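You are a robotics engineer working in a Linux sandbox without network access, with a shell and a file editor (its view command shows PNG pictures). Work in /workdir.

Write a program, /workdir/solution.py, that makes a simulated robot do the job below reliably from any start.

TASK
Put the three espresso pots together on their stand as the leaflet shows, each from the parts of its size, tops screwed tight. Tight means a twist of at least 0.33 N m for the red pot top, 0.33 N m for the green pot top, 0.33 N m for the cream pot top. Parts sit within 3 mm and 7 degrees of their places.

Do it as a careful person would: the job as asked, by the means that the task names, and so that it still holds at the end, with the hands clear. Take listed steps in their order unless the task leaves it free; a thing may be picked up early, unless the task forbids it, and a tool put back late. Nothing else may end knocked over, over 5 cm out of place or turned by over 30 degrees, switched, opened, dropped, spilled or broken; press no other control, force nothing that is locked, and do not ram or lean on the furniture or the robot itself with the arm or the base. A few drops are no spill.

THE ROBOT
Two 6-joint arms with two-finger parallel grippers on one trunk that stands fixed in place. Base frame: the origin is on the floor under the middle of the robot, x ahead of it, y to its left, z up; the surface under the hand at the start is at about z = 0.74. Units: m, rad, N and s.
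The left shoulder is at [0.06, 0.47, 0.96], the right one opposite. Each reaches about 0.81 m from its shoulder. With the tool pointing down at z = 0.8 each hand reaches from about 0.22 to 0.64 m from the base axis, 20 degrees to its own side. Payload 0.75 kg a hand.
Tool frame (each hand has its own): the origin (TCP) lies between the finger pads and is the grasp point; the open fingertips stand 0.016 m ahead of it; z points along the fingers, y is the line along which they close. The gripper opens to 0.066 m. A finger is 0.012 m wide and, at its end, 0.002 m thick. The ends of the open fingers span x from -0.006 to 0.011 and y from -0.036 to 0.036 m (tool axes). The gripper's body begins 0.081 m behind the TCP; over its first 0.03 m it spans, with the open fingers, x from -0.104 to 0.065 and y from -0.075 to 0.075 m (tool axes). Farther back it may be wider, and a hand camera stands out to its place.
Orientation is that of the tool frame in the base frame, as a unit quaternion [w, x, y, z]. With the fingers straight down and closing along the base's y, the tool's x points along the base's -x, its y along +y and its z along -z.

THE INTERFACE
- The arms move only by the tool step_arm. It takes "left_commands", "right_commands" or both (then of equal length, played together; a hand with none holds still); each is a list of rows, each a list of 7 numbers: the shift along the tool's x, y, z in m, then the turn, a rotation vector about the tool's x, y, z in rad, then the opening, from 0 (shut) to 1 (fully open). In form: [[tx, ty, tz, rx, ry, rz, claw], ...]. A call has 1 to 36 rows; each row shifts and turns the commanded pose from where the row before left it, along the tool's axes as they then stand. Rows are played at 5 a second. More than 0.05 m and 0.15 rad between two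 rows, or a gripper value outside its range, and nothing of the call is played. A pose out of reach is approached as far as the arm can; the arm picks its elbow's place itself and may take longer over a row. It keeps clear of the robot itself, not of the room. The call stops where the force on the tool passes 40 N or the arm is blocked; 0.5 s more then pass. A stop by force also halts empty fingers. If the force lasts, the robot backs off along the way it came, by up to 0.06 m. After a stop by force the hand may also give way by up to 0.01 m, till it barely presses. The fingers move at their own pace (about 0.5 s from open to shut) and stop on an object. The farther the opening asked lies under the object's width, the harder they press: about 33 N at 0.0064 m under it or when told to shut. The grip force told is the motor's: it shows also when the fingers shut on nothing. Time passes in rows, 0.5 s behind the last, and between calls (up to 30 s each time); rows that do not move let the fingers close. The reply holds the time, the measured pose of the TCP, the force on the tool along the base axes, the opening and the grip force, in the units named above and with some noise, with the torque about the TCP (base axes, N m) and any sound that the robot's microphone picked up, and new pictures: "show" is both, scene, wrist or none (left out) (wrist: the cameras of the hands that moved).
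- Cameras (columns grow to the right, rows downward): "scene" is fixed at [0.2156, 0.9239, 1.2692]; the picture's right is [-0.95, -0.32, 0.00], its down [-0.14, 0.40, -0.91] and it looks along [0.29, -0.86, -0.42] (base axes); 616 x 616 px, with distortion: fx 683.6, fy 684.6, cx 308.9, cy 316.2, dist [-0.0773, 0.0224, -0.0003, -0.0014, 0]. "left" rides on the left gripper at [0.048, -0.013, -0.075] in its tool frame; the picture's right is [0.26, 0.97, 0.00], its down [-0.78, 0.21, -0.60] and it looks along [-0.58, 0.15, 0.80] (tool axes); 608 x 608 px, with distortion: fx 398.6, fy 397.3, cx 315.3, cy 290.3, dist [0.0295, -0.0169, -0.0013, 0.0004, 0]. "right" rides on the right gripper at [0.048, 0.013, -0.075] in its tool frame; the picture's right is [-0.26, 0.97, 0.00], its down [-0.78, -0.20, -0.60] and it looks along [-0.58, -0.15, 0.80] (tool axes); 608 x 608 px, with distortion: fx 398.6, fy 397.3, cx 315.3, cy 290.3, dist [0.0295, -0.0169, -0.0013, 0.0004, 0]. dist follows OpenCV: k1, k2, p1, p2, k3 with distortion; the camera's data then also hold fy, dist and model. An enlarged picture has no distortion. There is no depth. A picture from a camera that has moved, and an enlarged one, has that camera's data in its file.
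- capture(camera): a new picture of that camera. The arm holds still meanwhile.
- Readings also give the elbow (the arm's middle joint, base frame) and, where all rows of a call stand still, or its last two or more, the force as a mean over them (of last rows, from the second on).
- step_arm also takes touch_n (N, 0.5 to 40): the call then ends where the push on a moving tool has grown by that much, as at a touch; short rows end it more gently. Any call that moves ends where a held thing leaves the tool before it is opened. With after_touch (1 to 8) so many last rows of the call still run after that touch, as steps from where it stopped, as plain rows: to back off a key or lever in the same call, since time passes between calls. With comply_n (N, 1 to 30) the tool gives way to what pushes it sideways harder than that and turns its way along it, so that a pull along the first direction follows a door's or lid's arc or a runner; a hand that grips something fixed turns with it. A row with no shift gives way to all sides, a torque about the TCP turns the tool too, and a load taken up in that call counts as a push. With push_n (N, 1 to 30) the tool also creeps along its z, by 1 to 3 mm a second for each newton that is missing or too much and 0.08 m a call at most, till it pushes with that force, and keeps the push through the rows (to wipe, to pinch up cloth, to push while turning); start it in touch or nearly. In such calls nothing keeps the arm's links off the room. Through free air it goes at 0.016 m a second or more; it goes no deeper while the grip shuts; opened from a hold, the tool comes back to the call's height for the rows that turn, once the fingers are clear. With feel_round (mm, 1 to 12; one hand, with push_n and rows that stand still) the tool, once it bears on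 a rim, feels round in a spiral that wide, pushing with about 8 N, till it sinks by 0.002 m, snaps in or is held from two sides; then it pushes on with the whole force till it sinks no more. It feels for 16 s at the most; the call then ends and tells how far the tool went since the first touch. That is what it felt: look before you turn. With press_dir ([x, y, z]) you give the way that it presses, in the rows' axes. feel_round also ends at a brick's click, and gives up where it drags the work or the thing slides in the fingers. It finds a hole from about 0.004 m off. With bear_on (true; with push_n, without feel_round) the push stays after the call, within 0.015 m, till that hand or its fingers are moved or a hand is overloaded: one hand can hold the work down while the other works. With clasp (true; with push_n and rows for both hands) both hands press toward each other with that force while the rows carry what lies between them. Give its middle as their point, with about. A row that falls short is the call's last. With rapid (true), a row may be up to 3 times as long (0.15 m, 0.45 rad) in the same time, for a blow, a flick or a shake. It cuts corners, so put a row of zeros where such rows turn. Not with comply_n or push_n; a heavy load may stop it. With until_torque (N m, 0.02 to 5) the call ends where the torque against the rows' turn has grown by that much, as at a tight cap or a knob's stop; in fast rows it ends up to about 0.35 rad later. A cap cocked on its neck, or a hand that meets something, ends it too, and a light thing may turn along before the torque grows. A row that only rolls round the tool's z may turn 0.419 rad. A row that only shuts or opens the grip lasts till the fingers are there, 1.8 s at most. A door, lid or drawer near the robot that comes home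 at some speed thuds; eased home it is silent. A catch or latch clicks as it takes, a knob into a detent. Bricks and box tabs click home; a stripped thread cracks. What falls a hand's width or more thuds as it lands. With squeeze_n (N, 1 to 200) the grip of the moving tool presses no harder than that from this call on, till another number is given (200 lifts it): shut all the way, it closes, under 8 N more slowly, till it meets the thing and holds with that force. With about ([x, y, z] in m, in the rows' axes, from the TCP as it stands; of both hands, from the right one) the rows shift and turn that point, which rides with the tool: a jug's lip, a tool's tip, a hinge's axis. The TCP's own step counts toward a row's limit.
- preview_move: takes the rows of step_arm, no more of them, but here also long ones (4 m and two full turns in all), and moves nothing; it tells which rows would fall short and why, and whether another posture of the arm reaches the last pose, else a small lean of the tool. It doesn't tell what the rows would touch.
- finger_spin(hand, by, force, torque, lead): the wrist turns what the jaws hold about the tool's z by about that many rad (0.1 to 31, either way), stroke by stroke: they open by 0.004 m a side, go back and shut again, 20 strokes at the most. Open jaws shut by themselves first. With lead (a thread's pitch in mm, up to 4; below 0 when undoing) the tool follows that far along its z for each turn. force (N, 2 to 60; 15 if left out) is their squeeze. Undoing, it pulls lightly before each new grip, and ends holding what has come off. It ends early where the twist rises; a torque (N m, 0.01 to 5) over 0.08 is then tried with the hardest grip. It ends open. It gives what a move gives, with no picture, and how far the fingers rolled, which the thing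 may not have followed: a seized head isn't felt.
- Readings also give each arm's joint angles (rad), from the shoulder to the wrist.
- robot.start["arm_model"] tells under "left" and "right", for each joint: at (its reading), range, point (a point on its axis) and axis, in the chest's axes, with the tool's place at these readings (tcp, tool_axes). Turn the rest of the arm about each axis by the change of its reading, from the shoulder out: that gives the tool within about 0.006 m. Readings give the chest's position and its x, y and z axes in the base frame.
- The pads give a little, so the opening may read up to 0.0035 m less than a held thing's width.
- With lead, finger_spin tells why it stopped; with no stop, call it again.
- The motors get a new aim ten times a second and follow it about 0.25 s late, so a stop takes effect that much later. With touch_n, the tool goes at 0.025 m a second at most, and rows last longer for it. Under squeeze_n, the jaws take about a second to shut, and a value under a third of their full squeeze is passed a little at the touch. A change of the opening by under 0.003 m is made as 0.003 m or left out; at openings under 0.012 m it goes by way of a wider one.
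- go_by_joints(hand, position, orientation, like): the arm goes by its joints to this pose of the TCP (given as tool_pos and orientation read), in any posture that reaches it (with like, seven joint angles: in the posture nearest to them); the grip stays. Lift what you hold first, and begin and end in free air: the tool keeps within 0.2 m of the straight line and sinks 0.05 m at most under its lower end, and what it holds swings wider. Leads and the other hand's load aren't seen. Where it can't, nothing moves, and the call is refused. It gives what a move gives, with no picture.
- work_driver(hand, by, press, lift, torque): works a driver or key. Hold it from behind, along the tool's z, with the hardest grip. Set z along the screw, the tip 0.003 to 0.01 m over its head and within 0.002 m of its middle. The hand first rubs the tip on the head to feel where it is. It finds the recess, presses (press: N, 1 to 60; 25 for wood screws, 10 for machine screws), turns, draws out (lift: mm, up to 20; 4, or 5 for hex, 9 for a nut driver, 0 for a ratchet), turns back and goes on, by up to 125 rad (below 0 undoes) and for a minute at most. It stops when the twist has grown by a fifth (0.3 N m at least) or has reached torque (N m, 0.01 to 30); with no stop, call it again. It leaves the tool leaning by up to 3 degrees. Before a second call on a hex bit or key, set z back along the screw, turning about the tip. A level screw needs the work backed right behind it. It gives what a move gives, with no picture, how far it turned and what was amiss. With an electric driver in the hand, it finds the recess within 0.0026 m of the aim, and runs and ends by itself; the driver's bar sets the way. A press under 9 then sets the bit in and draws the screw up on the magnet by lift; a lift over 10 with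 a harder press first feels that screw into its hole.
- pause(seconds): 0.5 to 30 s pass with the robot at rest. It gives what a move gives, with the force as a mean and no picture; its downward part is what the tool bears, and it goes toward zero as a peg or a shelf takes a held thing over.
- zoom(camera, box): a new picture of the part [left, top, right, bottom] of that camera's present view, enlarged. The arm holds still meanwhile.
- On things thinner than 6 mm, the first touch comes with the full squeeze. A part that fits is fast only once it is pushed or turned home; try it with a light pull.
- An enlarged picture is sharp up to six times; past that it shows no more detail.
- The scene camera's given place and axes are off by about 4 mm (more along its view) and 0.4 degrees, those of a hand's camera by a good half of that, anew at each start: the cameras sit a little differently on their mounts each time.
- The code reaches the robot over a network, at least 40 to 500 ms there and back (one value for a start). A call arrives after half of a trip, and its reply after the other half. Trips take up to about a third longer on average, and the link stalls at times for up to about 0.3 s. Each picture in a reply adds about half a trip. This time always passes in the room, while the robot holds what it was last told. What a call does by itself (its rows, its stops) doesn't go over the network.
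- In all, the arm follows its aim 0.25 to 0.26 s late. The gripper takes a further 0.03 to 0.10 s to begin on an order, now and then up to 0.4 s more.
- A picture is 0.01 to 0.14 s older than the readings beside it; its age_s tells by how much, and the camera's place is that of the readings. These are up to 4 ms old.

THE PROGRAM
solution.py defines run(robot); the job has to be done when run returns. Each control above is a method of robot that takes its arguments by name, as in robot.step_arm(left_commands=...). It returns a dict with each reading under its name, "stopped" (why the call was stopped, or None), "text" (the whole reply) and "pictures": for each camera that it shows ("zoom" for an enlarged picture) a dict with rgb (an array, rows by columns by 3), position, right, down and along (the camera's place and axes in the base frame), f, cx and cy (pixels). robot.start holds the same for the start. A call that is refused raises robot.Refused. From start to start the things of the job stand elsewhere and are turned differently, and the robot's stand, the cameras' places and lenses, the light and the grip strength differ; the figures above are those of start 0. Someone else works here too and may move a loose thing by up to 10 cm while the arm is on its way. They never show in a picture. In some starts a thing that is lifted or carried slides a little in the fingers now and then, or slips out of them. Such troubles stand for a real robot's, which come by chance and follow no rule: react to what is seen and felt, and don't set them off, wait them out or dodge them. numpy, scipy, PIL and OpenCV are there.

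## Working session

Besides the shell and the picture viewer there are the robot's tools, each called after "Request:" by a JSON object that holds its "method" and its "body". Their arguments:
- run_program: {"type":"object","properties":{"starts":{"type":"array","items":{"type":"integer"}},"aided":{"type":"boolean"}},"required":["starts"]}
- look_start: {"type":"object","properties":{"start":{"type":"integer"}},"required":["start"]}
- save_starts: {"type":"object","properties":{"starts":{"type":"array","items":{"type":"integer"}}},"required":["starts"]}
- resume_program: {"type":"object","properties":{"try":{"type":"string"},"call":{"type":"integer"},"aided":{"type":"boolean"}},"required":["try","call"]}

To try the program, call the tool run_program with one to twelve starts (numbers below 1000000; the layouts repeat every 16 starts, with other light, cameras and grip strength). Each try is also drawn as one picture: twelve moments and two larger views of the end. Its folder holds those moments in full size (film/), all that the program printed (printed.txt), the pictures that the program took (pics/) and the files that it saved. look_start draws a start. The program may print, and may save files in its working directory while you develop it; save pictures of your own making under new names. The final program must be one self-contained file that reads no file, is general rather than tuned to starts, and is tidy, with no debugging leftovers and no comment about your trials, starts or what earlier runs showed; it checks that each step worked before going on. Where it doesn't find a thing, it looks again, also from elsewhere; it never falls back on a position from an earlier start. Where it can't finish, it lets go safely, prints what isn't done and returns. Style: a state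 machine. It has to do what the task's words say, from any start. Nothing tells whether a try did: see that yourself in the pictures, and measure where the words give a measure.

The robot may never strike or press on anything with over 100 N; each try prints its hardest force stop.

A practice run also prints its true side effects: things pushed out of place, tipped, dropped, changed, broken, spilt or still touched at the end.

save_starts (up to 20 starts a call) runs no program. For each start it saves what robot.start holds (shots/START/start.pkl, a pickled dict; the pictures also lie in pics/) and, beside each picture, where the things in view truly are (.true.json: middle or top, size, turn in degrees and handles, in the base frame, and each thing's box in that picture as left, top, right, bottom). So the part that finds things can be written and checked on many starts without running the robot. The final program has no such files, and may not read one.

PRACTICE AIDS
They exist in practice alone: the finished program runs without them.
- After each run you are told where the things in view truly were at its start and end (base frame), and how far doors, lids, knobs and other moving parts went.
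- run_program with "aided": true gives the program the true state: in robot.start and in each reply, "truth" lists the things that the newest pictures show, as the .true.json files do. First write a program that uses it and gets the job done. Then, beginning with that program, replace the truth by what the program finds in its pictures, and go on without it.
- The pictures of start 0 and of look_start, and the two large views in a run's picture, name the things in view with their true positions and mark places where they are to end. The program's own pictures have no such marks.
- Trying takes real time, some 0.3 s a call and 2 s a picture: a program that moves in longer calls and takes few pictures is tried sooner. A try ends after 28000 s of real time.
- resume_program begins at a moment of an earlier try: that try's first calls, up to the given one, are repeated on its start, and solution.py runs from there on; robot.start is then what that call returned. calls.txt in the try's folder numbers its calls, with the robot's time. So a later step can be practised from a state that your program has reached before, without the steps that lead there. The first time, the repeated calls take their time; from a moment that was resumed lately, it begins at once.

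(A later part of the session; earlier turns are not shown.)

```bash
cd /workdir; cat src/42_parts*; cat src/50_hand*
```

```text
# ---------------------------------------------------------------- the parts

SIZES = ("small", "medium", "large")
SPINS = np.arange(20) * np.pi / 10

# Colours, as the ranges of log(red / green) and log(blue / green).
METAL = (-0.04, 0.08), (-0.12, 0.04)
RED = (0.6, 5.0), (-0.8, 0.5)
GREEN = (-1.5, -0.25), (-0.6, -0.15)
CREAM = (0.0, 0.26), (-0.45, -0.06)
BROWN = (0.22, 0.45), (-0.7, -0.38)


class Part:
    """A thing on the table. Lengths in the class attributes are in mm.

    LIFTS: the heights over the table at which it may stand. TOPPLED: the tilts, in degrees, at which it may lie.
    LEAST: the support from which a fit counts as a find. PATCH: where its colour is taken, as shares
    of its first rim. SQUEEZE: the grip in N. ENTRY: the height over its place at which it is still free.
    """

    LIFTS, TOPPLED, LEAST, PATCH, COLOURS = (0, 4, 8, 12), (), 0.4, (0.4, 0.7), (METAL,) * 3
    PLAY = 0.002, 0.0005, 0.002, 0.01, 0.15, 0.05
    STOP, ASKEW, SLACK, HOLD, OFF_CENTRE, TIPPY = -1, ((2, 5),), 3.5, 0, 4.5, False
    level, bite, nose, tight = 0.0, 0.0, 0.0, True
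    RESTS_ON, SQUEEZE, ENTRY, PITCHES, AWKWARD, SPINS = None, 10, 8, np.arange(-16, 22) / 20, 1.0, SPINS

    def __init__(self, size):
        self.size, self.name = size, f"{SIZES[size]} {type(self).__name__.lower()}"
        self.pose, self.lost_at, self.placed, self.setbacks, self.failures = None, None, False, 0, []
        self.shape = self.held_shape = self.form(4 * size, 8 * size)
        self.middle = np.array([0, 0, self.shape.height * 0.7])

    def colours(self, pose, view):
        """Pixels of its own colour in a view. On its side, what does not face upward may mirror the table."""
        if lying(pose):
            heights = np.linspace(0.15, 0.8, 16) * self.shape.height
            facing = unit((unit(view.eye - pose[:3, 3]) + [0, 0, 1]) @ pose[:3, :2])
            patch = np.c_[np.outer([*self.shape.walls(heights)][1], facing), heights]
        else:
            radius, height = np.array(self.shape.rims[0][:2]) * MM
            patch = np.vstack([ring_edge(radius * share, height, count=16)[:, :3] for share in self.PATCH])
        pixels = view.project(apply(pose, patch))
        return list(view.sample(pixels)[view.shows(pixels)])

    def likeness(self, colours):
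        """How well some pixels agree with its colour, from 0 to 1."""
        if not colours:
            return 0.0
        red, green, blue = np.median(colours, 0) + 1
        hue, (low, high) = np.log([red / green, blue / green]), np.transpose(self.COLOURS[self.size])
        return np.exp(-0.5 * (length(hue - np.clip(hue, low, high)) / 0.08) ** 2)

    def oriented(self, pose, views):
        """The pose turned to agree with the views; most parts look the same all round."""
        return pose

    def unease(self, poses, distance, angle):
        """How much each tool pose is like those at which something has gone wrong with it."""
        return sum(np.exp(-(length((poses - failure)[:, :3, 3]) / distance) ** 2
                          - ((poses - failure)[:, :3, :3] ** 2).sum((1, 2)) / 2 / angle ** 2)
                   for failure in self.failures) + np.zeros(len(poses))

    def points(self):
        return np.vstack([ring_edge(radius, height, count=8)[:, :3] for height, _, radius in self.shape.slices])

    def levelled(self, pose):
        """The pose made upright about its first rim, if it nearly is."""
        rim = shift(z=self.shape.rims[0][1] * MM)
        return shift(*(pose @ rim)[:3, 3]) @ turn(Z, yaw_of(pose)) @ inverse(rim) if tilt_of(pose) < 4 * DEG else pose

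    def over(self):
        """The height over a grasp at which the fingertips are clear of it."""
        return self.shape.radius + 10 * MM if lying(self.pose) else self.depth + self.bite + 7 * MM

    def hover(self):
        """The height over its place at which it is clear of what takes it."""
        return max(self.ENTRY * MM, -self.level) + 6 * MM

    def lowest(self, pose):
        """The height of its lowest point at a pose."""
        return pose[2, 3] + (self.shape.slices[:, 0] * pose[2, 2] - self.shape.slices[:, 2] * np.sin(tilt_of(pose))).min()

    def distance(self, points):
        """How far points are from the cylinder round it."""
        local = apply(inverse(self.pose), points)
        return np.maximum(np.hypot(local[..., X], local[..., Y]) - self.shape.radius,
                          np.abs(local[..., Z] - self.shape.height / 2) - self.shape.height / 2)

    def restings(self):
        """Its poses when it has toppled onto the origin."""
        poses = [turn(Y, tilt * DEG) @ turn(Z, np.pi / 10) for tilt in self.TOPPLED]
        return [shift(*-apply(pose, self.middle)[:2], -self.lowest(pose)) @ pose for pose in poses]

    def slants(self):
        """Its poses at all the slants that it may have after a fall, with its middle at the origin."""
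        tilts = (0, 14, 28, 45) + (66, 86, 106, 130, 155, 180) * bool(self.TOPPLED)
        return [turn(Z, heading) @ turn(Y, tilt) @ turn(Z, -heading) @ shift(*-self.middle) for tilt in np.array(tilts) * DEG
                for heading in np.linspace(0, 2 * np.pi, int(18 * np.sin(tilt)) + 1, endpoint=False)]

    def rim(self, pose):
        return apply(pose, [0, 0, self.shape.rims[0][1] * MM])

    def overlies(self, pose, other):
        """Whether it would lie on top of the other part at this pose, and not so evenly as to be mistaken for it."""
        offset = self.rim(pose) - other.rim(other.pose)
        return offset[Z] > -3 * MM and length(offset) > 5 * MM

    def clashes(self, pose, other):
        """Whether it would be in the other part's place at this pose."""
        apart = length((apply(pose, self.middle) - apply(other.pose, other.middle))[:2])
        return apart < 0.7 * (self.shape.radius + other.shape.radius) and {type(self), type(other)} != {Cup, Basket}

    def grasps(self, pitch):
        """Sets of like tool poses in the part's frame. The pads touch it at a depth under its top, a bite behind their tips."""
        pad = Fingers.TIP + [2 * MM * np.sin(2 * pitch), 0, -self.bite]
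        return [turn(Z, SPINS) @ shift(z=self.shape.height - self.depth) @ tool_down(0, pitch) @ shift(*-pad)]


class Boiler(Part):
    TOPPLED, SQUEEZE, ENTRY, SLACK = (101,), 20, 9, 5.5

    def form(self, wider, taller):
        neck, base, top = 22.65 + wider, 32 + wider, 50 + taller
        self.width, self.depth, self.bite = 2 * neck * MM, 2.5 * MM, 5.5 * MM
        return Lathe([(0, 0, base), (2.5, 0, base), (top - 14.1, neck - 4.4, neck + 1.5), (top - 14, neck - 4.4, neck + 2.4),
                      (top - 10.6, neck - 4.4, neck + 2.4), (top - 10.5, neck - 4.4, neck), (top, neck - 4.4, neck)],
                     [(neck - 4.4, top, 1, 0), (neck, top, 0, 0), (neck + 2.4, top - 10.6, 0, 0), (base, 2.5, 0, 0)],
                     faceted=(-1, top - 14.05), ribs=[(base + 0.05, 2.5, neck + 1.55, top - 14.1)])


class Basket(Part):
    LIFTS, TOPPLED, LEAST, SQUEEZE = (0, 8, 11), (64, 76), 0.4, 10
    ENTRY, STOP, RESTS_ON, PITCHES, AWKWARD = 19, 19, Boiler, np.r_[np.arange(-18, 19) / 10, 0.85, 0.95], 0.7
    ASKEW, HOLD, TIPPY = ((2, 5), (10, 19)), 20, True

    def form(self, wider, taller):
        flange, cup, top = 21.9 + wider, 17.3 + wider, 46 + taller
        floor, neck = top - 20.5, top - 32
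        self.width, self.depth, self.bite = 2 * flange * MM, 4 * MM, 7 * MM
        self.level, self.nose = (4.5 - top) * MM, floor * MM
        return Lathe([(0, 0, 4.5), (neck, 0, 4.5), (floor, 0, cup), (floor + 0.1, cup - 1.2, cup), (top - 4.3, cup - 1.2, cup),
                      (top - 4.2, cup - 1.2, flange), (top - 3.2, cup - 1.2, flange), (top - 3.1, cup - 1.2, cup),
                      (top, cup - 1.2, cup)],
                     [(cup - 1.4, top, 1, 0), (flange - 0.15, top - 3.2, 0, 0), (cup - 0.15, floor, 0, 0), (4.5, 0, 0, 0)],
                     [(4.5, 0, 4.5, neck, 0), (4.5, neck, cup, floor, 0), (cup, floor, cup, top - 5, 0)])


class Gasket(Part):
    LIFTS, LEAST, PATCH, OFF_CENTRE = (0, 8, 15), 0.45, (0.91,), 3
    ENTRY, STOP, RESTS_ON, level, PLAY = 5.5, 5.5, Basket, -3.5 * MM, (0.003, 0.001, 0.003, 0.1, 0.1, 0.1)

    def __init__(self, size):
        """In the fingers it may be brighter or darker than what is behind it."""
        super().__init__(size)
        outer, inner = (rim[0] for rim in self.shape.rims)
        self.held_shape = Lathe([(0.7, inner, outer), (3.2, inner, outer)],
                                [(radius, z, 0, 0) for z in (3.2, 0.75) for radius in (outer, inner)])

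    def form(self, wider, taller):
        outer = 22.5 + wider
        self.width, self.depth = 4.5 * MM, 2.7 * MM
        return Lathe([(0, outer - 4.5, outer), (3.5, outer - 4.5, outer)], [(outer, 3.3, -1, 0), (outer - 4.5, 3.3, 1, 0)])

    def grasps(self, pitch):
        """It is taken by its wall, so that it stays round."""
        wall, height = self.shape.radius - self.width / 2, (0.8 + 3.5 * abs(np.sin(pitch))) * MM
        return [turn(Z, SPINS) @ shift(z=height) @ tool_down(0, pitch) @ shift(y=side * wall) @ shift(*-Fingers.TIP) for side in (1, -1)]


class Disc(Part):
    LIFTS, LEAST, SQUEEZE, OFF_CENTRE = (0, 8, 15), 0.55, 8, 3
    ENTRY, STOP, RESTS_ON, level = 4.3, 4.3, Basket, -3 * MM

    def form(self, wider, taller):
        outer = 22.5 + wider
        self.width, self.depth, self.bite = 2 * outer * MM, 0.5 * MM, 3.3 * MM
        return Lathe([(0, 0, outer - 7.5), (2.9, 0, outer - 7.5), (3, 0, outer), (4, 0, outer)], [(outer - 0.45, 4, 0, 0)])


class Top(Part):
    """Its frame is turned so that the handle is at the middle of the last side."""

    TOPPLED, COLOURS, SQUEEZE, ENTRY, SLACK = (86,), (RED, GREEN, CREAM), 200, 13, 6
    RESTS_ON, PITCHES, AWKWARD, HANDLE = Boiler, np.arange(-8, 9) / 10, 2.0, -np.pi / 10
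    PLAY = 0.002, 0.002, 0.002, 0.05, 0.05, 0.05

    def form(self, wider, taller):
        rim, waist, collar, top = 31.05 + wider, 24.5 + wider, 26.6 + wider, 63 + taller
        self.width, self.depth, self.slope = 2.6 * MM, 14 * MM, np.arctan2(rim - waist, top - 18)
        self.level, self.span, self.tight = -3.5 * MM, (2 * rim - 26) * MM, False
        self.turned, self.twists, self.push, self.drift = 0.0, [], 14, 0.0
        return Lathe([(0, 0, collar), (16, 0, collar), (17.9, 0, waist), (18, waist - 2.55, waist), (top, rim - 2.55, rim)],
                     [(rim, top, 0, 0), (rim - 2.55, top, 1, 0), (collar, 0.5, 0, 0), (waist + 0.05, 18.4, 0, 0)],
                     faceted=(17.5, top + 1), ribs=[(waist + 0.1, 18.5, rim + 0.05, top)])

    def grasps(self, pitch):
        """It is too wide for the gripper, and is taken by a side that has neither handle nor spout."""
        wall = (self.shape.radius - self.width / 2) * np.cos(np.pi / 10) - self.depth * np.tan(self.slope)
        sides = turn(Z, self.HANDLE + np.array([1, 2, 3, 4, 6, 7, 8, 9]) * np.pi / 5)
        return [sides @ shift(wall, 0, self.shape.height - self.depth) @ turn(Y, self.slope) @ turn(Z, way * np.pi / 2)
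                @ shift(x=8 * MM * np.sin(pitch)) @ tool_down(0, pitch) @ shift(*-Fingers.TIP) for way in (1, -1)]

    def oriented(self, pose, views):
        """The pose turned by whole sides, so that the handle is where the views show a dark grey stripe."""
        poses, score = pose @ turn(Z, SPINS[::2]), np.r_[0.1, np.zeros(9)]
        stripes = [(self.shape.radius + out * MM, side * MM, self.shape.height - 7 * MM)
                   for side in (-10, 0, 10) for out in (8, 12, 16, 20)]
        for view in views:
            pixels = view.project(apply(poses @ turn(Z, self.HANDLE), stripes))
            left, middle, right = np.log(view.sample(pixels) + 8).reshape(10, 3, 4, 3).swapaxes(0, 1)
            darker = np.clip(np.minimum(left.max(-1), right.max(-1)) - middle.max(-1), -0.1, 0.6)
            score += ((darker * (np.ptp(middle, axis=-1) < 0.35) - 0.1) * view.shows(pixels)[:, 4:8]).mean(1)
        return poses[score.argmax()]

    def distance(self, points):
        handle = apply(self.pose @ turn(Z, self.HANDLE), [self.shape.radius + 12 * MM, 0, self.shape.height - 15 * MM])
        return np.minimum(super().distance(points), length(points - handle) - 20 * MM)

    def rises(self):
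        """By how much the twist of each stroke lay over that of the first, free-running ones."""
        return np.array(self.twists) - (np.median(self.twists[:5]) if self.twists else 0)

    def hub(self, lean):
        """The point of the tool that stays in the middle of the rim while the spread fingers turn the top.

        Fingers that lean far stay back a little, to keep their tips off the far wall.
        """
        back = max(0, lean - 0.5) * (18 - 4 * self.size)
        return np.array([2 + 12 * lean - back * np.cos(lean), 0, back * np.sin(lean)]) * MM

    def spread(self, way, shares):
        """The tool poses at these shares (from 1 to -1) of a stroke."""
        rim = shift(*apply(self.pose, [0, 0, self.shape.height]))
        return rim @ tool_down(way.heading + way.half * np.asarray(shares), way.lean) @ shift(*-self.hub(way.lean))


class Lid(Part):
    LIFTS, LEAST, PATCH, COLOURS, SQUEEZE = (0, 4, 8), 0.45, (0.55, 0.8), (RED, GREEN, CREAM), 20
    RESTS_ON, level, SPINS, ENTRY = Top, -6 * MM, SPINS[::2], 9

    def form(self, wider, taller):
        rim = 31 + wider
        self.width, self.depth, self.bite = 15 * MM, 4 * MM, 7 * MM
        return Lathe([(0, 0, rim - 4.5), (5.9, 0, rim - 4.5), (6, 0, rim), (8.1, 0, rim), (16.6, 0, 6.5), (16.7, 0, 4.4),
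                      (31.5, 0, 7.5), (33, 0, 6)],
                     [(rim, 8.1, 0, 0), (7.55, 31.5, 0, 0), (4.6, 16.8, 0, 0)], [(4.65, 17.5, 7.55, 31.5, 1)], faceted=(5.95, 15))


class Cup(Part):
    """A holder on the tray: no part of a pot, but in the way."""

    LIFTS, LEAST, COLOURS = (8,), 0.5, (BROWN,) * 3

    def form(self, wider, taller):
        outer, top = 19.2 + wider, 27 + taller
        return Lathe([(0, outer - 4, outer), (top, outer - 4, outer)],
                     [(outer - 4, top, 1, 0), (outer, top, 0, 0), (outer, 0.3, 0, 0)], [(outer, 0, outer, top, 0)])


STEPS = Boiler, Basket, Gasket, Disc, Top, Lid


# ---------------------------------------------------------------- an arm with its camera

class Hand(Arm):
    """An arm that looks with its camera."""

    def __init__(self, robot, side):
        super().__init__(robot, side)
        self.lens = robot.start["pictures"][side]
        self.sightings, self.parked = [], False
        self.load, self.load_pose = None, None

    def look(self, at=None, radius=None):
        """A new view; enlarged to this radius round a point, if one is given."""
        camera = self.pose() @ self.mount
        if at is None:
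            picture = self.robot.capture(camera=self.side)["pictures"][self.side]
        else:
            whole = View(self.lens, camera)
            half = int(np.clip(radius * whole.scale(at), 60, whole.size.min() // 2))
            column, row = np.clip(whole.project(at), half, whole.size - half).astype(int).tolist()
            box = [column - half, row - half, column + half, row + half]
            picture = self.robot.zoom(camera=self.side, box=box)["pictures"]["zoom"]
        return self.view_of(picture)

    def view_of(self, picture):
        view = View(picture, self.pose() @ self.mount)
        view.hand, view.joints = self, self.q.copy()
        view.cover([apply(self.pose(), hull) for hull in Fingers(self.opening).hulls()])
        return view

    def points(self):
        """Points of the fingers and of what they hold, in the tool frame."""
        held = [apply(self.load_pose, self.load.points())] if self.load else []
        return np.vstack([Fingers(self.claw * FULL_OPENING if self.claw else self.opening).points()] + held)

    def find_mount(self, picture):
        """Corrects the camera's place on the gripper by where it sees the fingers. True if it saw them well."""
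        fingers, view = Fingers(self.opening), View(picture, self.mount)
        start = slid(fingers, np.eye(4), [view], 12 * MM)[0]
        fit = Fit(fingers, np.eye(4), [4 * MM] * 3 + [0.003] * 3, [view],
                  np.array([5, 4, 3, 2, 1, 0.6]) * MM, start=start)
        if fit.support > 0.6:
            self.mount = inverse(fit.pose) @ self.mount
        return fit.support > 0.6

    def facing(self, target, distance, orientation):
        """The tool pose in this orientation that has the target between the fingertips in the picture."""
        eye = self.mount[:3, 3]
        pose = orientation.copy()
        pose[:3, 3] = target - orientation[:3, :3] @ (eye + distance * unit(Fingers.TIP + [6 * MM, 0, 0] - eye))
        return pose

    def heading_to(self, point):
        return np.arctan2(point[1] - self.shoulder[1], point[0] - self.shoulder[0])


class Calibration:
    """The errors of both arms, and the stand's place, from sightings of the stand."""

    OFFSETS = [12, 12, 12, 40, 40, 40]
    FLEX = [10] * 6
    BASE = [10, 5, 2, 3, 3, 1]
    MOUNT = [0.5, 0.3, 0.4, 1.5, 2, 1]
    SPREAD = np.array([OFFSETS, FLEX, BASE, MOUNT]) * 1e-3
    USUAL_FLEX = np.array([0, -5, -8, -6, 4, 0]) * 1e-3

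    def __init__(self, hands, stand):
        self.hands, self.stand, self.first = hands, stand, stand
        self.mounts = [hand.mount for hand in hands]
        self.values = np.zeros(3 + 24 * len(hands))

    def add(self, view, fit):
        """Notes where the stand was relative to the camera, and how sure that is."""
        axes = np.kron(np.eye(2), view.pose[:3, :3])
        doubt = np.linalg.inv(fit.information + np.eye(6)) + np.diag([0.4 * MM] * 3 + [0.0015] * 3) ** 2
        weight = np.linalg.cholesky(np.linalg.inv(axes.T @ doubt @ axes)).T
        view.hand.sightings.append((view.joints, inverse(view.pose) @ fit.pose, weight))

    def adopt(self, values):
        self.values = values
        self.stand = nudged(self.first, np.array([values[0], values[1], 0, 0, 0, values[2] * 4]) * 0.03)
        for hand, mount, own in zip(self.hands, self.mounts, values[3:].reshape(-1, 4, 6) * self.SPREAD):
            hand.offsets, hand.flex = own[0], own[1] + self.USUAL_FLEX
            hand.base = nudged(shift(*hand.shoulder), own[2]) @ shift(*-hand.shoulder)
            hand.mount = nudged(np.eye(4), own[3]) @ mount

    def misses(self, values):
        self.adopt(values)
        found = [values]
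        for hand in self.hands:
            if hand.sightings:
                joints, seen, weights = map(np.array, zip(*hand.sightings))
                expected = inverse(hand.pose(joints) @ hand.mount) @ self.stand
                twist = Rotation.from_matrix(seen[:, :3, :3] @ np.swapaxes(expected[:, :3, :3], 1, 2)).as_rotvec()
                found.append((weights @ np.c_[seen[:, :3, 3] - expected[:, :3, 3], twist][..., None]).ravel())
        return np.concatenate(found)

    def solve(self):
        values = self.values
        for width in (100, 5, 3, 3):
            misses = self.misses(values)
            slope = np.stack([self.misses(values + step) - misses for step in np.eye(len(values)) * 1e-5], 1) / 1e-5
            weights = np.where(np.arange(len(misses)) < len(values), 1, 1 / (1 + (misses / width) ** 2))
            values = values - np.linalg.solve(slope.T @ (slope * weights[:, None]), slope.T @ (weights * misses))
        self.adopt(values)
```

```bash
cd /workdir; cat src/45_search*
```

```text
# ---------------------------------------------------------------- searching the table

class Plan:
    """A view redrawn as seen from straight above, where every level circle is a circle again.

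    Its clutter tells how much there is round each point of edges that run in all directions.
    """

    SIZE, STEP = 512, 1.25 * MM
    WAVES = 2 * np.pi * (np.fft.fftfreq(SIZE, STEP)[None] + 1j * np.fft.fftfreq(SIZE, STEP)[:, None])
    WAVE_NUMBERS = np.linspace(0, np.abs(WAVES).max(), 2000)
    WAVE_INDEX = np.searchsorted(WAVE_NUMBERS, np.abs(WAVES[:, :SIZE // 2 + 1]) * 0.9999)

    def __init__(self, view, middle=None):
        self.eye = view.eye
        if middle is None:
            middle = view.eye + view.pose[:3, 2] * 0.85 * (TABLE - view.eye[2]) / view.pose[2, 2]
        self.corner = np.array(middle[:2]) - self.STEP * self.SIZE / 2
        x, y = np.meshgrid(*(self.corner[:, None] + self.STEP * np.arange(self.SIZE)))
        pixels = view.project(np.stack([x, y, 0 * x + TABLE], -1))
        picture = view.sample(pixels)
        self.shown = cv2.erode(view.shows(pixels).astype(np.uint8), np.ones((5, 5)))
        slope = cv2.Sobel(picture, -1, 1, 0) + 1j * cv2.Sobel(picture, -1, 0, 1)
        field = (slope ** 2).mean(2) * self.shown
        contrast = np.sqrt(np.abs(field)) + 1e-6
        faint = 4 * np.median(contrast[self.shown > 0]) + 8 if self.shown.any() else 1
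        edges = (field / contrast ** 2 * np.tanh(contrast / faint)).astype(np.complex64)
        blur = np.exp(-0.5 * (0.8 * MM * np.abs(self.WAVES)) ** 2 - 2j * np.angle(self.WAVES))
        self.spectrum = fft.rfft2(-fft.ifft2(fft.fft2(edges) * blur).real.astype(np.float32))
        total, real, imaginary = (cv2.GaussianBlur(layer.copy(), (0, 0), 11 * MM / self.STEP)
                                  for layer in (np.abs(edges), edges.real, edges.imag))
        self.clutter = total - np.hypot(real, imaginary)

    def onto(self, area, picture, height):
        """A picture in this plan's pixels, carried over to the area's grid for things at a height."""
        gain = (self.eye[2] - TABLE) / (self.eye[2] - height)
        start = (self.eye[:2] + (area.corner - self.eye[:2]) * gain - self.corner) / self.STEP
        matrix = np.c_[np.eye(2) * gain * area.STEP / self.STEP, start]
        return cv2.warpAffine(picture, matrix, area.size, flags=cv2.INTER_LINEAR | cv2.WARP_INVERSE_MAP)

    def circles(self, area, radius, height):
        """How well a level circle is seen round each point of the area, from 0 to 1."""
        radius = radius * (self.eye[2] - TABLE) / (self.eye[2] - height)
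        ring = special.jv(2, self.WAVE_NUMBERS * radius).astype(np.float32)[self.WAVE_INDEX]
        return self.onto(area, fft.irfft2(self.spectrum * ring), height)


class Area:
    """A grid on a part of the table."""

    STEP = 1.5 * MM

    def __init__(self, low, high):
        self.corner = np.array(low[:2], float)
        self.size = tuple(((high[:2] - self.corner) / self.STEP).astype(int).tolist())

    def clear(self, score, parts):
        """Wipes out the score where these parts are."""
        for part in parts:
            place = (apply(part.pose, part.middle)[:2] - self.corner) / self.STEP
            cv2.circle(score, place.astype(int).tolist(), int((part.shape.radius + 8 * MM) / self.STEP), 0, -1)
        return score

    def peaks(self, score, count, apart=15 * MM):
        """The places of the highest peaks, each with its index into the score."""
        width = 2 * int(apart / self.STEP) + 1
        rows, columns = np.nonzero((score == cv2.dilate(score, np.ones((width, width)))) & (score > 0.02))
        order = np.argsort(-score[rows, columns])[:count]
        return [(self.corner + self.STEP * np.array([c, r]), (r, c)) for r, c in zip(rows[order], columns[order])]


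def find_stand(view, middle):
    """The fit of the stand, searched by its three rings round a point of the table; None if it isn't seen."""
    plan, area = Plan(view, middle), Area(middle - 0.3, middle + 0.3)
    rings = [sum(plan.circles(area, ring.radius - inset, TABLE + Stand.DECK + Ring.TOP - MM) for inset in (0, Ring.WALL))
             for ring in Stand.RINGS]
    rings = [cv2.GaussianBlur(np.maximum(ring, 0) ** 0.5, (0, 0), 1.0) for ring in rings]
    yaws = np.arange(0, 360, 2) * DEG
    best, best_yaw = np.zeros((2,) + rings[0].shape, np.float32)
    for yaw in yaws:
        seats = Stand.SEATS[:, :2] @ turn(Z, yaw)[:2, :2].T / area.STEP
        score = sum(cv2.warpAffine(ring, np.c_[np.eye(2), -seat], area.size) for ring, seat in zip(rings, seats))
        best_yaw[score > best] = yaw
        best = np.maximum(best, score)
    fits = [Fit(Stand(), shift(*place, TABLE) @ turn(Z, best_yaw[index]), [0.01, 0.01, 0.003, 0.005, 0.005, 0.05], [view],
                np.array([6, 5, 4, 3, 3]) * MM) for place, index in area.peaks(best, 4, 5 * MM)]
    return max((fit for fit in fits if fit.support > 0.3), key=lambda fit: fit.support, default=None)


def best_views(part, pose, views, count):
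    """The views that show most of the part, from the nearest."""
    points = apply(pose, part.shape.rings[:60:5, :3])
    shown = [view.shows(view.project(points)).mean() for view in views]
    worth = [share ** 2 * view.scale(pose[:3, 3]) * unit(view.eye - pose[:3, 3])[2] for share, view in zip(shown, views)]
    return [views[k] for k in np.argsort(worth)[::-1][:count] if shown[k] > 0.25]


def spun(part, pose, view, reach, hiders=()):
    """The pose slid, and turned about the part's axis, to where the view shows the part best."""
    spins = np.arange(-2, 2) * np.pi / 20 if part.shape.faceted[1] else [0]
    return max((slid(part.shape, pose @ turn(Z, spin), [view], reach, hiders) for spin in spins), key=lambda s: s[1])[0]


def loose_fit(part, poses, view, reach, hiders):
    """The best fit of a part within reach of any of these poses."""
    return surest(Fit(part.shape, spun(part, pose, view, reach, hiders), [0.005, 0.005, 0.004, 0.08, 0.08, 0.3], [view],
                      FINE, hiders) for pose in poses)


def toppled_finds(part, middle, view, reach, hiders=(), turns=36):
    """Poses and merits, the best first, of a part that lies on the table where the view shows a point."""
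    finds, ray = [], middle - view.eye
    for resting in part.restings():
        place = view.eye + ray * (TABLE + apply(resting, part.middle)[Z] - view.eye[Z]) / ray[Z]
        poses = shift(*place[:2], TABLE + MM) @ turn(Z, np.arange(turns) * 2 * np.pi / turns) @ resting
        finds += [slid(part.shape, pose, [view], reach, hiders) for pose in poses]
    finds = [(pose, merit * (1 + part.likeness(part.colours(pose, view)))) for pose, merit in finds]
    return sorted(finds, key=lambda find: -find[1])


def toppled_fit(part, middle, view, hiders):
    """The best fit of a part that lies on its side round a point."""
    poses = [pose for reach in (8, 14, 24) for pose, _ in toppled_finds(part, middle, view, reach * MM, hiders)[:12]]
    fit = loose_fit(part, poses, view, 4 * MM, hiders)
    for _ in range(2):
        pivot = shift(*apply(fit.pose, part.middle))
        closer = 0.03 * (view.eye - pivot[:3, 3])
        moves = [turn(axis, angle) for axis in (X, Y, Z) for angle in (-0.09, 0.09)] + [shift(*closer), shift(*-closer)]
        fit = surest([fit, loose_fit(part, pivot @ np.array(moves) @ inverse(pivot) @ fit.pose, view, 4 * MM, hiders)])
    return fit


def tumbled_fit(part, place, levels, view, reach, hiders):
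    """The best fit of a part that rests at any slant on one of these levels, round a place."""
    poses = [shift(*place, level - part.lowest(slant)) @ slant for level in levels for slant in part.slants()]
    finds = sorted((slid(part.shape, pose, [view], reach) for pose in poses), key=lambda find: -find[1])
    return loose_fit(part, [pose for pose, _ in finds[:8]], view, 4 * MM, hiders)


def judged(part, pose, views, hiders=(), reach=7 * MM):
    """The part's pose near this one, and by how much the views bear it out more than a find needs."""
    views = best_views(part, pose, views, 3)
    fits = [Fit(part.shape, spun(part, pose, view, reach, hiders), [0.006, 0.006, 0.004, 0.08, 0.08, 0.3], [view],
                np.array([4, 3, 2, 1.5]) * MM, hiders) for view in views]
    if not fits:
        return pose, -1.0
    likeness = part.likeness([colour for fit, view in zip(fits, views) for colour in part.colours(fit.pose, view)])
    hits = np.array([fit.support * (fit.count + 10) for fit in fits])
    support = hits.sum() / (sum(fit.count for fit in fits) + 10 * len(fits))
    return fits[hits.argmax()].pose, support * likeness - part.LEAST - 0.07 * lying(pose)


def leant(part, pose, angle=12 * DEG):
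    """The pose tipped each way about the part's rim, as when it stands on the edge of a board."""
    pivots = pose @ shift(z=part.shape.rims[0][1] * MM) @ turn(Z, np.arange(6) * np.pi / 3)
    return pivots @ turn(Y, angle) @ inverse(pivots) @ pose


def near(parts, pose, distance=0.12):
    return [part for part in parts if length(part.pose[:2, 3] - pose[:2, 3]) < distance]


class Search:
    """A search for parts in some views of an area."""

    def __init__(self, views, area):
        self.views, self.area, self.plans = views, area, [Plan(view) for view in views]

    def pooled(self, scores, height):
        shown = sum(plan.onto(self.area, plan.shown, height) for plan in self.plans)
        return np.sqrt(sum(np.maximum(score, 0) ** 2 for score in scores) / (1 + shown))

    def judge(self, part, poses, known):
        return sorted((judged(part, pose, self.views, near(known, pose)) for pose in poses), key=lambda find: -find[1])

    def standing(self, part, known):
        """Finds at the places where the part's rims seem to show."""
        rims = [(radius * MM * (0.97 if part.shape.is_faceted(z * MM) else 1), z * MM) for radius, z, *_ in part.shape.rims[:2]]
        levels = TABLE + np.array(part.LIFTS) * MM
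        scores = np.array([self.pooled((sum(plan.circles(self.area, radius, level + z) for radius, z in rims)
                                        for plan in self.plans), level + rims[0][1]) for level in levels])
        finds = self.judge(part, [shift(*place, levels[scores[:, row, column].argmax()]) for place, (row, column)
                                  in self.area.peaks(self.area.clear(scores.max(0), known), 16)], known)
        doubtful = [pose for pose, merit in finds[:2] if part.shape.faceted[1] and -0.15 < merit and finds[0][1] < 0.25]
        return finds + [find for pose in doubtful for find in self.judge(part, leant(part, pose), known)]

    def toppled(self, part, known):
        """Finds of the part, not upright, at the places where something is unaccounted for."""
        level, leads = TABLE + 20 * MM, []
        score = self.area.clear(self.pooled((plan.onto(self.area, plan.clutter, level) for plan in self.plans), level), known)
        for place, _ in self.area.peaks(score, 16, 20 * MM) if part.TOPPLED else ():
            views = best_views(part, shift(*place, TABLE), self.views, 2)
            firsts = [toppled_finds(part, np.r_[place, level], view, 20 * MM, turns=24)[0] for view in views]
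            leads += [(merit, apply(pose, part.middle), view) for (pose, merit), view in zip(firsts, views)]
        leads = sorted(leads, key=lambda lead: -lead[0])[:10]
        return self.judge(part, [toppled_fit(part, middle, view, near(known, shift(*middle))).pose for _, middle, view in leads], known)

    def tumbled(self, part, known):
        """Finds of the part at any slant, also on and against other things, round where it was lost."""
        finds = []
        for offset in sorted(itertools.product((-0.055, 0, 0.055), repeat=2), key=length) if part.lost_at is not None else ():
            place = part.lost_at[:2] + offset
            hosts = near(known, shift(*place), 75 * MM)
            tops = {round(host.rim(host.pose)[Z] / 0.02) * 0.02 - 5 * MM for host in hosts}
            levels = [BOARD] + sorted(top for top in tops if top > BOARD + 15 * MM)[-2:]
            for view in best_views(part, shift(*place, levels[-1]), self.views, 2):
                pose, merit = judged(part, tumbled_fit(part, place, levels, view, 30 * MM, hosts).pose, self.views, hosts)
                if all(part.overlies(pose, other) for other in known if part.clashes(pose, other)):
                    finds.append((pose, merit))
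            if any(merit > 0.15 for _, merit in finds):
                break
        return finds

    def find(self, wanted, known):
        """Gives a pose to each wanted part that is seen, the surest first."""
        wanted, known = list(wanted), list(known)
        for method in (self.standing, self.toppled, self.tumbled):
            finds = [(merit, part, pose) for part in wanted for pose, merit in method(part, known)]
            for merit, part, pose in sorted(finds, key=lambda find: -find[0]):
                free = method == self.tumbled or not any(part.clashes(pose, other) for other in known)
                if merit > 0 and part in wanted and free:
                    part.pose = part.oriented(part.levelled(pose), best_views(part, pose, self.views, 3))
                    wanted.remove(part)
                    known.append(part)


def find_leaflet(views, stand):
    """The leaflet's pose behind the stand; None if it isn't seen."""
    poses = shift(0.71, stand[1, 3], TABLE) @ turn(Z, np.arange(-20, 21, 4) * DEG)
    start = max((slid(Leaflet(), pose, views, 0.13) for pose in poses), key=lambda s: s[1])[0]
    fit = Fit(Leaflet(), start, [0.02, 0.02, 0.002, 0.005, 0.005, 0.1], views, np.array([10, 7, 5, 3, 2]) * MM)
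    return fit.pose if fit.support > 0.5 else None


def redness(view, points):
    """How red the view is at those of the points that it shows."""
    pixels = view.project(points)
    colours = view.sample(pixels)[view.shows(pixels)] + 1
    return np.log(colours[:, 0] / colours[:, 1])


def bare_spots(views):
    """Places on the bare table, which is greener than the boards on it; the easiest to reach first."""
    places = np.array(sorted(itertools.product(np.arange(0.31, 0.66, 0.02), np.arange(-0.5, 0.51, 0.02), [TABLE]),
                             key=lambda place: abs(place[Y]) + 0.5 * abs(place[X] - 0.4)))
    limits = {hand: 0.08 + np.percentile(np.hstack([redness(view, places) for view in views if view.hand is hand]), 15)
              for hand in {view.hand for view in views}}
    patch = np.vstack([ring_edge(radius * MM, 0, count=radius)[:, :3] for radius in (6, 14, 22, 30, 38, 46)])
    found = []
    for place in places:
        steepest = sorted(views, key=lambda view: length(view.eye[:2] - place[:2]))[:6]
        greens = [redness(view, place + patch) < limits[view.hand] for view in steepest]
        shares = [green.mean() for green in greens if len(green) > 0.9 * len(patch)]
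        found += [shift(*place)] if shares and min(shares) > 0.97 else []
    return found


# ---------------------------------------------------------------- close looks

def examined(part, view, hiders=()):
    """The best fit of a loose part round where it is thought to be."""
    fits = [loose_fit(part, [shift(z=rise * MM) @ part.pose for rise in (0, -5, 5, 10)], view, 14 * MM, hiders)]
    if lying(part.pose) and part.TOPPLED:
        fits.append(toppled_fit(part, apply(part.pose, part.middle), view, hiders))
    elif fits[0].support < 0.7:
        fits.append(loose_fit(part, leant(part, part.levelled(fits[0].pose)), view, 14 * MM, hiders))
    return surest(fits)


def held_fit(part, view, tool):
    """The best fit of a part in the fingers, where it may have slid or swung."""
    def best(poses, reaches):
        return max((Fit(part.held_shape, pose, part.PLAY, [view], reaches, axes=tool[:3, :3]) for pose in poses),
                   key=lambda fit: fit.support)

    pads = tool @ shift(*Fingers.TIP) @ shift(z=-part.bite)
    fit = max(best([part.pose], FINE[2:]), best([part.pose], np.r_[3 * MM, FINE]), key=lambda fit: fit.support)
    if fit.support < part.LEAST + 0.1:
        moves = [shift(x * MM, 0, z * MM) @ turn(Y, swing * DEG)
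                 for x, z, swing in itertools.product((-4, 0, 4), (0, 4), (-24, -12, 0, 12, 24))]
        other = best(pads @ np.array(moves) @ inverse(pads) @ part.pose, FINE)
        fit = other if other.support > fit.support + 0.05 else fit
    return fit


def seat_fit(seat, view, hiders, reach=4 * MM):
    """The fit of something that stands firm and level, and is known to a few millimetres."""
    starts = seat.pose, slid(seat.shape, seat.pose, [view], reach, hiders)[0]
    return max((Fit(seat.shape, seat.pose, [0.005, 0.005, 0.0005, 0.002, 0.002, 0.05], [view], FINE[1:], hiders, start)
                for start in starts), key=lambda fit: fit.support)


def flat_fit(part, view, hiders):
    """The fit of a part that is known to a few millimetres, in a view too flat to tell its distance."""
    ray = unit(apply(part.pose, part.middle) - view.eye)
    across = unit(np.cross(ray, [0, 0, 1]))
    axes = np.c_[across, np.cross(ray, across), ray]
    return surest(Fit(part.shape, part.pose, [0.003, 0.003, 0.001, 0.02, 0.02, 0.02], [view], FINE, hiders, start, axes)
                  for start in (part.pose, slid(part.shape, part.pose, [view], 5 * MM, hiders, axes)[0]))


def placed_fit(part, view, hiders):
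    """The fit of a part that was just put in its place: level, unless it clearly rides on an edge."""
    level = seat_fit(Body(part.shape, spun(part, part.pose, view, 3 * MM, hiders)), view, hiders)
    starts = [level.pose] + [spun(part, pose, view, (4 + lift / 2) * MM, hiders) for lift, tilt in part.ASKEW
                             for pose in leant(part, shift(z=lift * MM) @ part.pose, tilt * DEG)]
    free = surest(Fit(part.shape, start, [0.004, 0.004, 0.002, 0.06, 0.06, 0.2], [view], FINE[1:], hiders) for start in starts)
    return level if level.support > 0.88 * free.support else free
```

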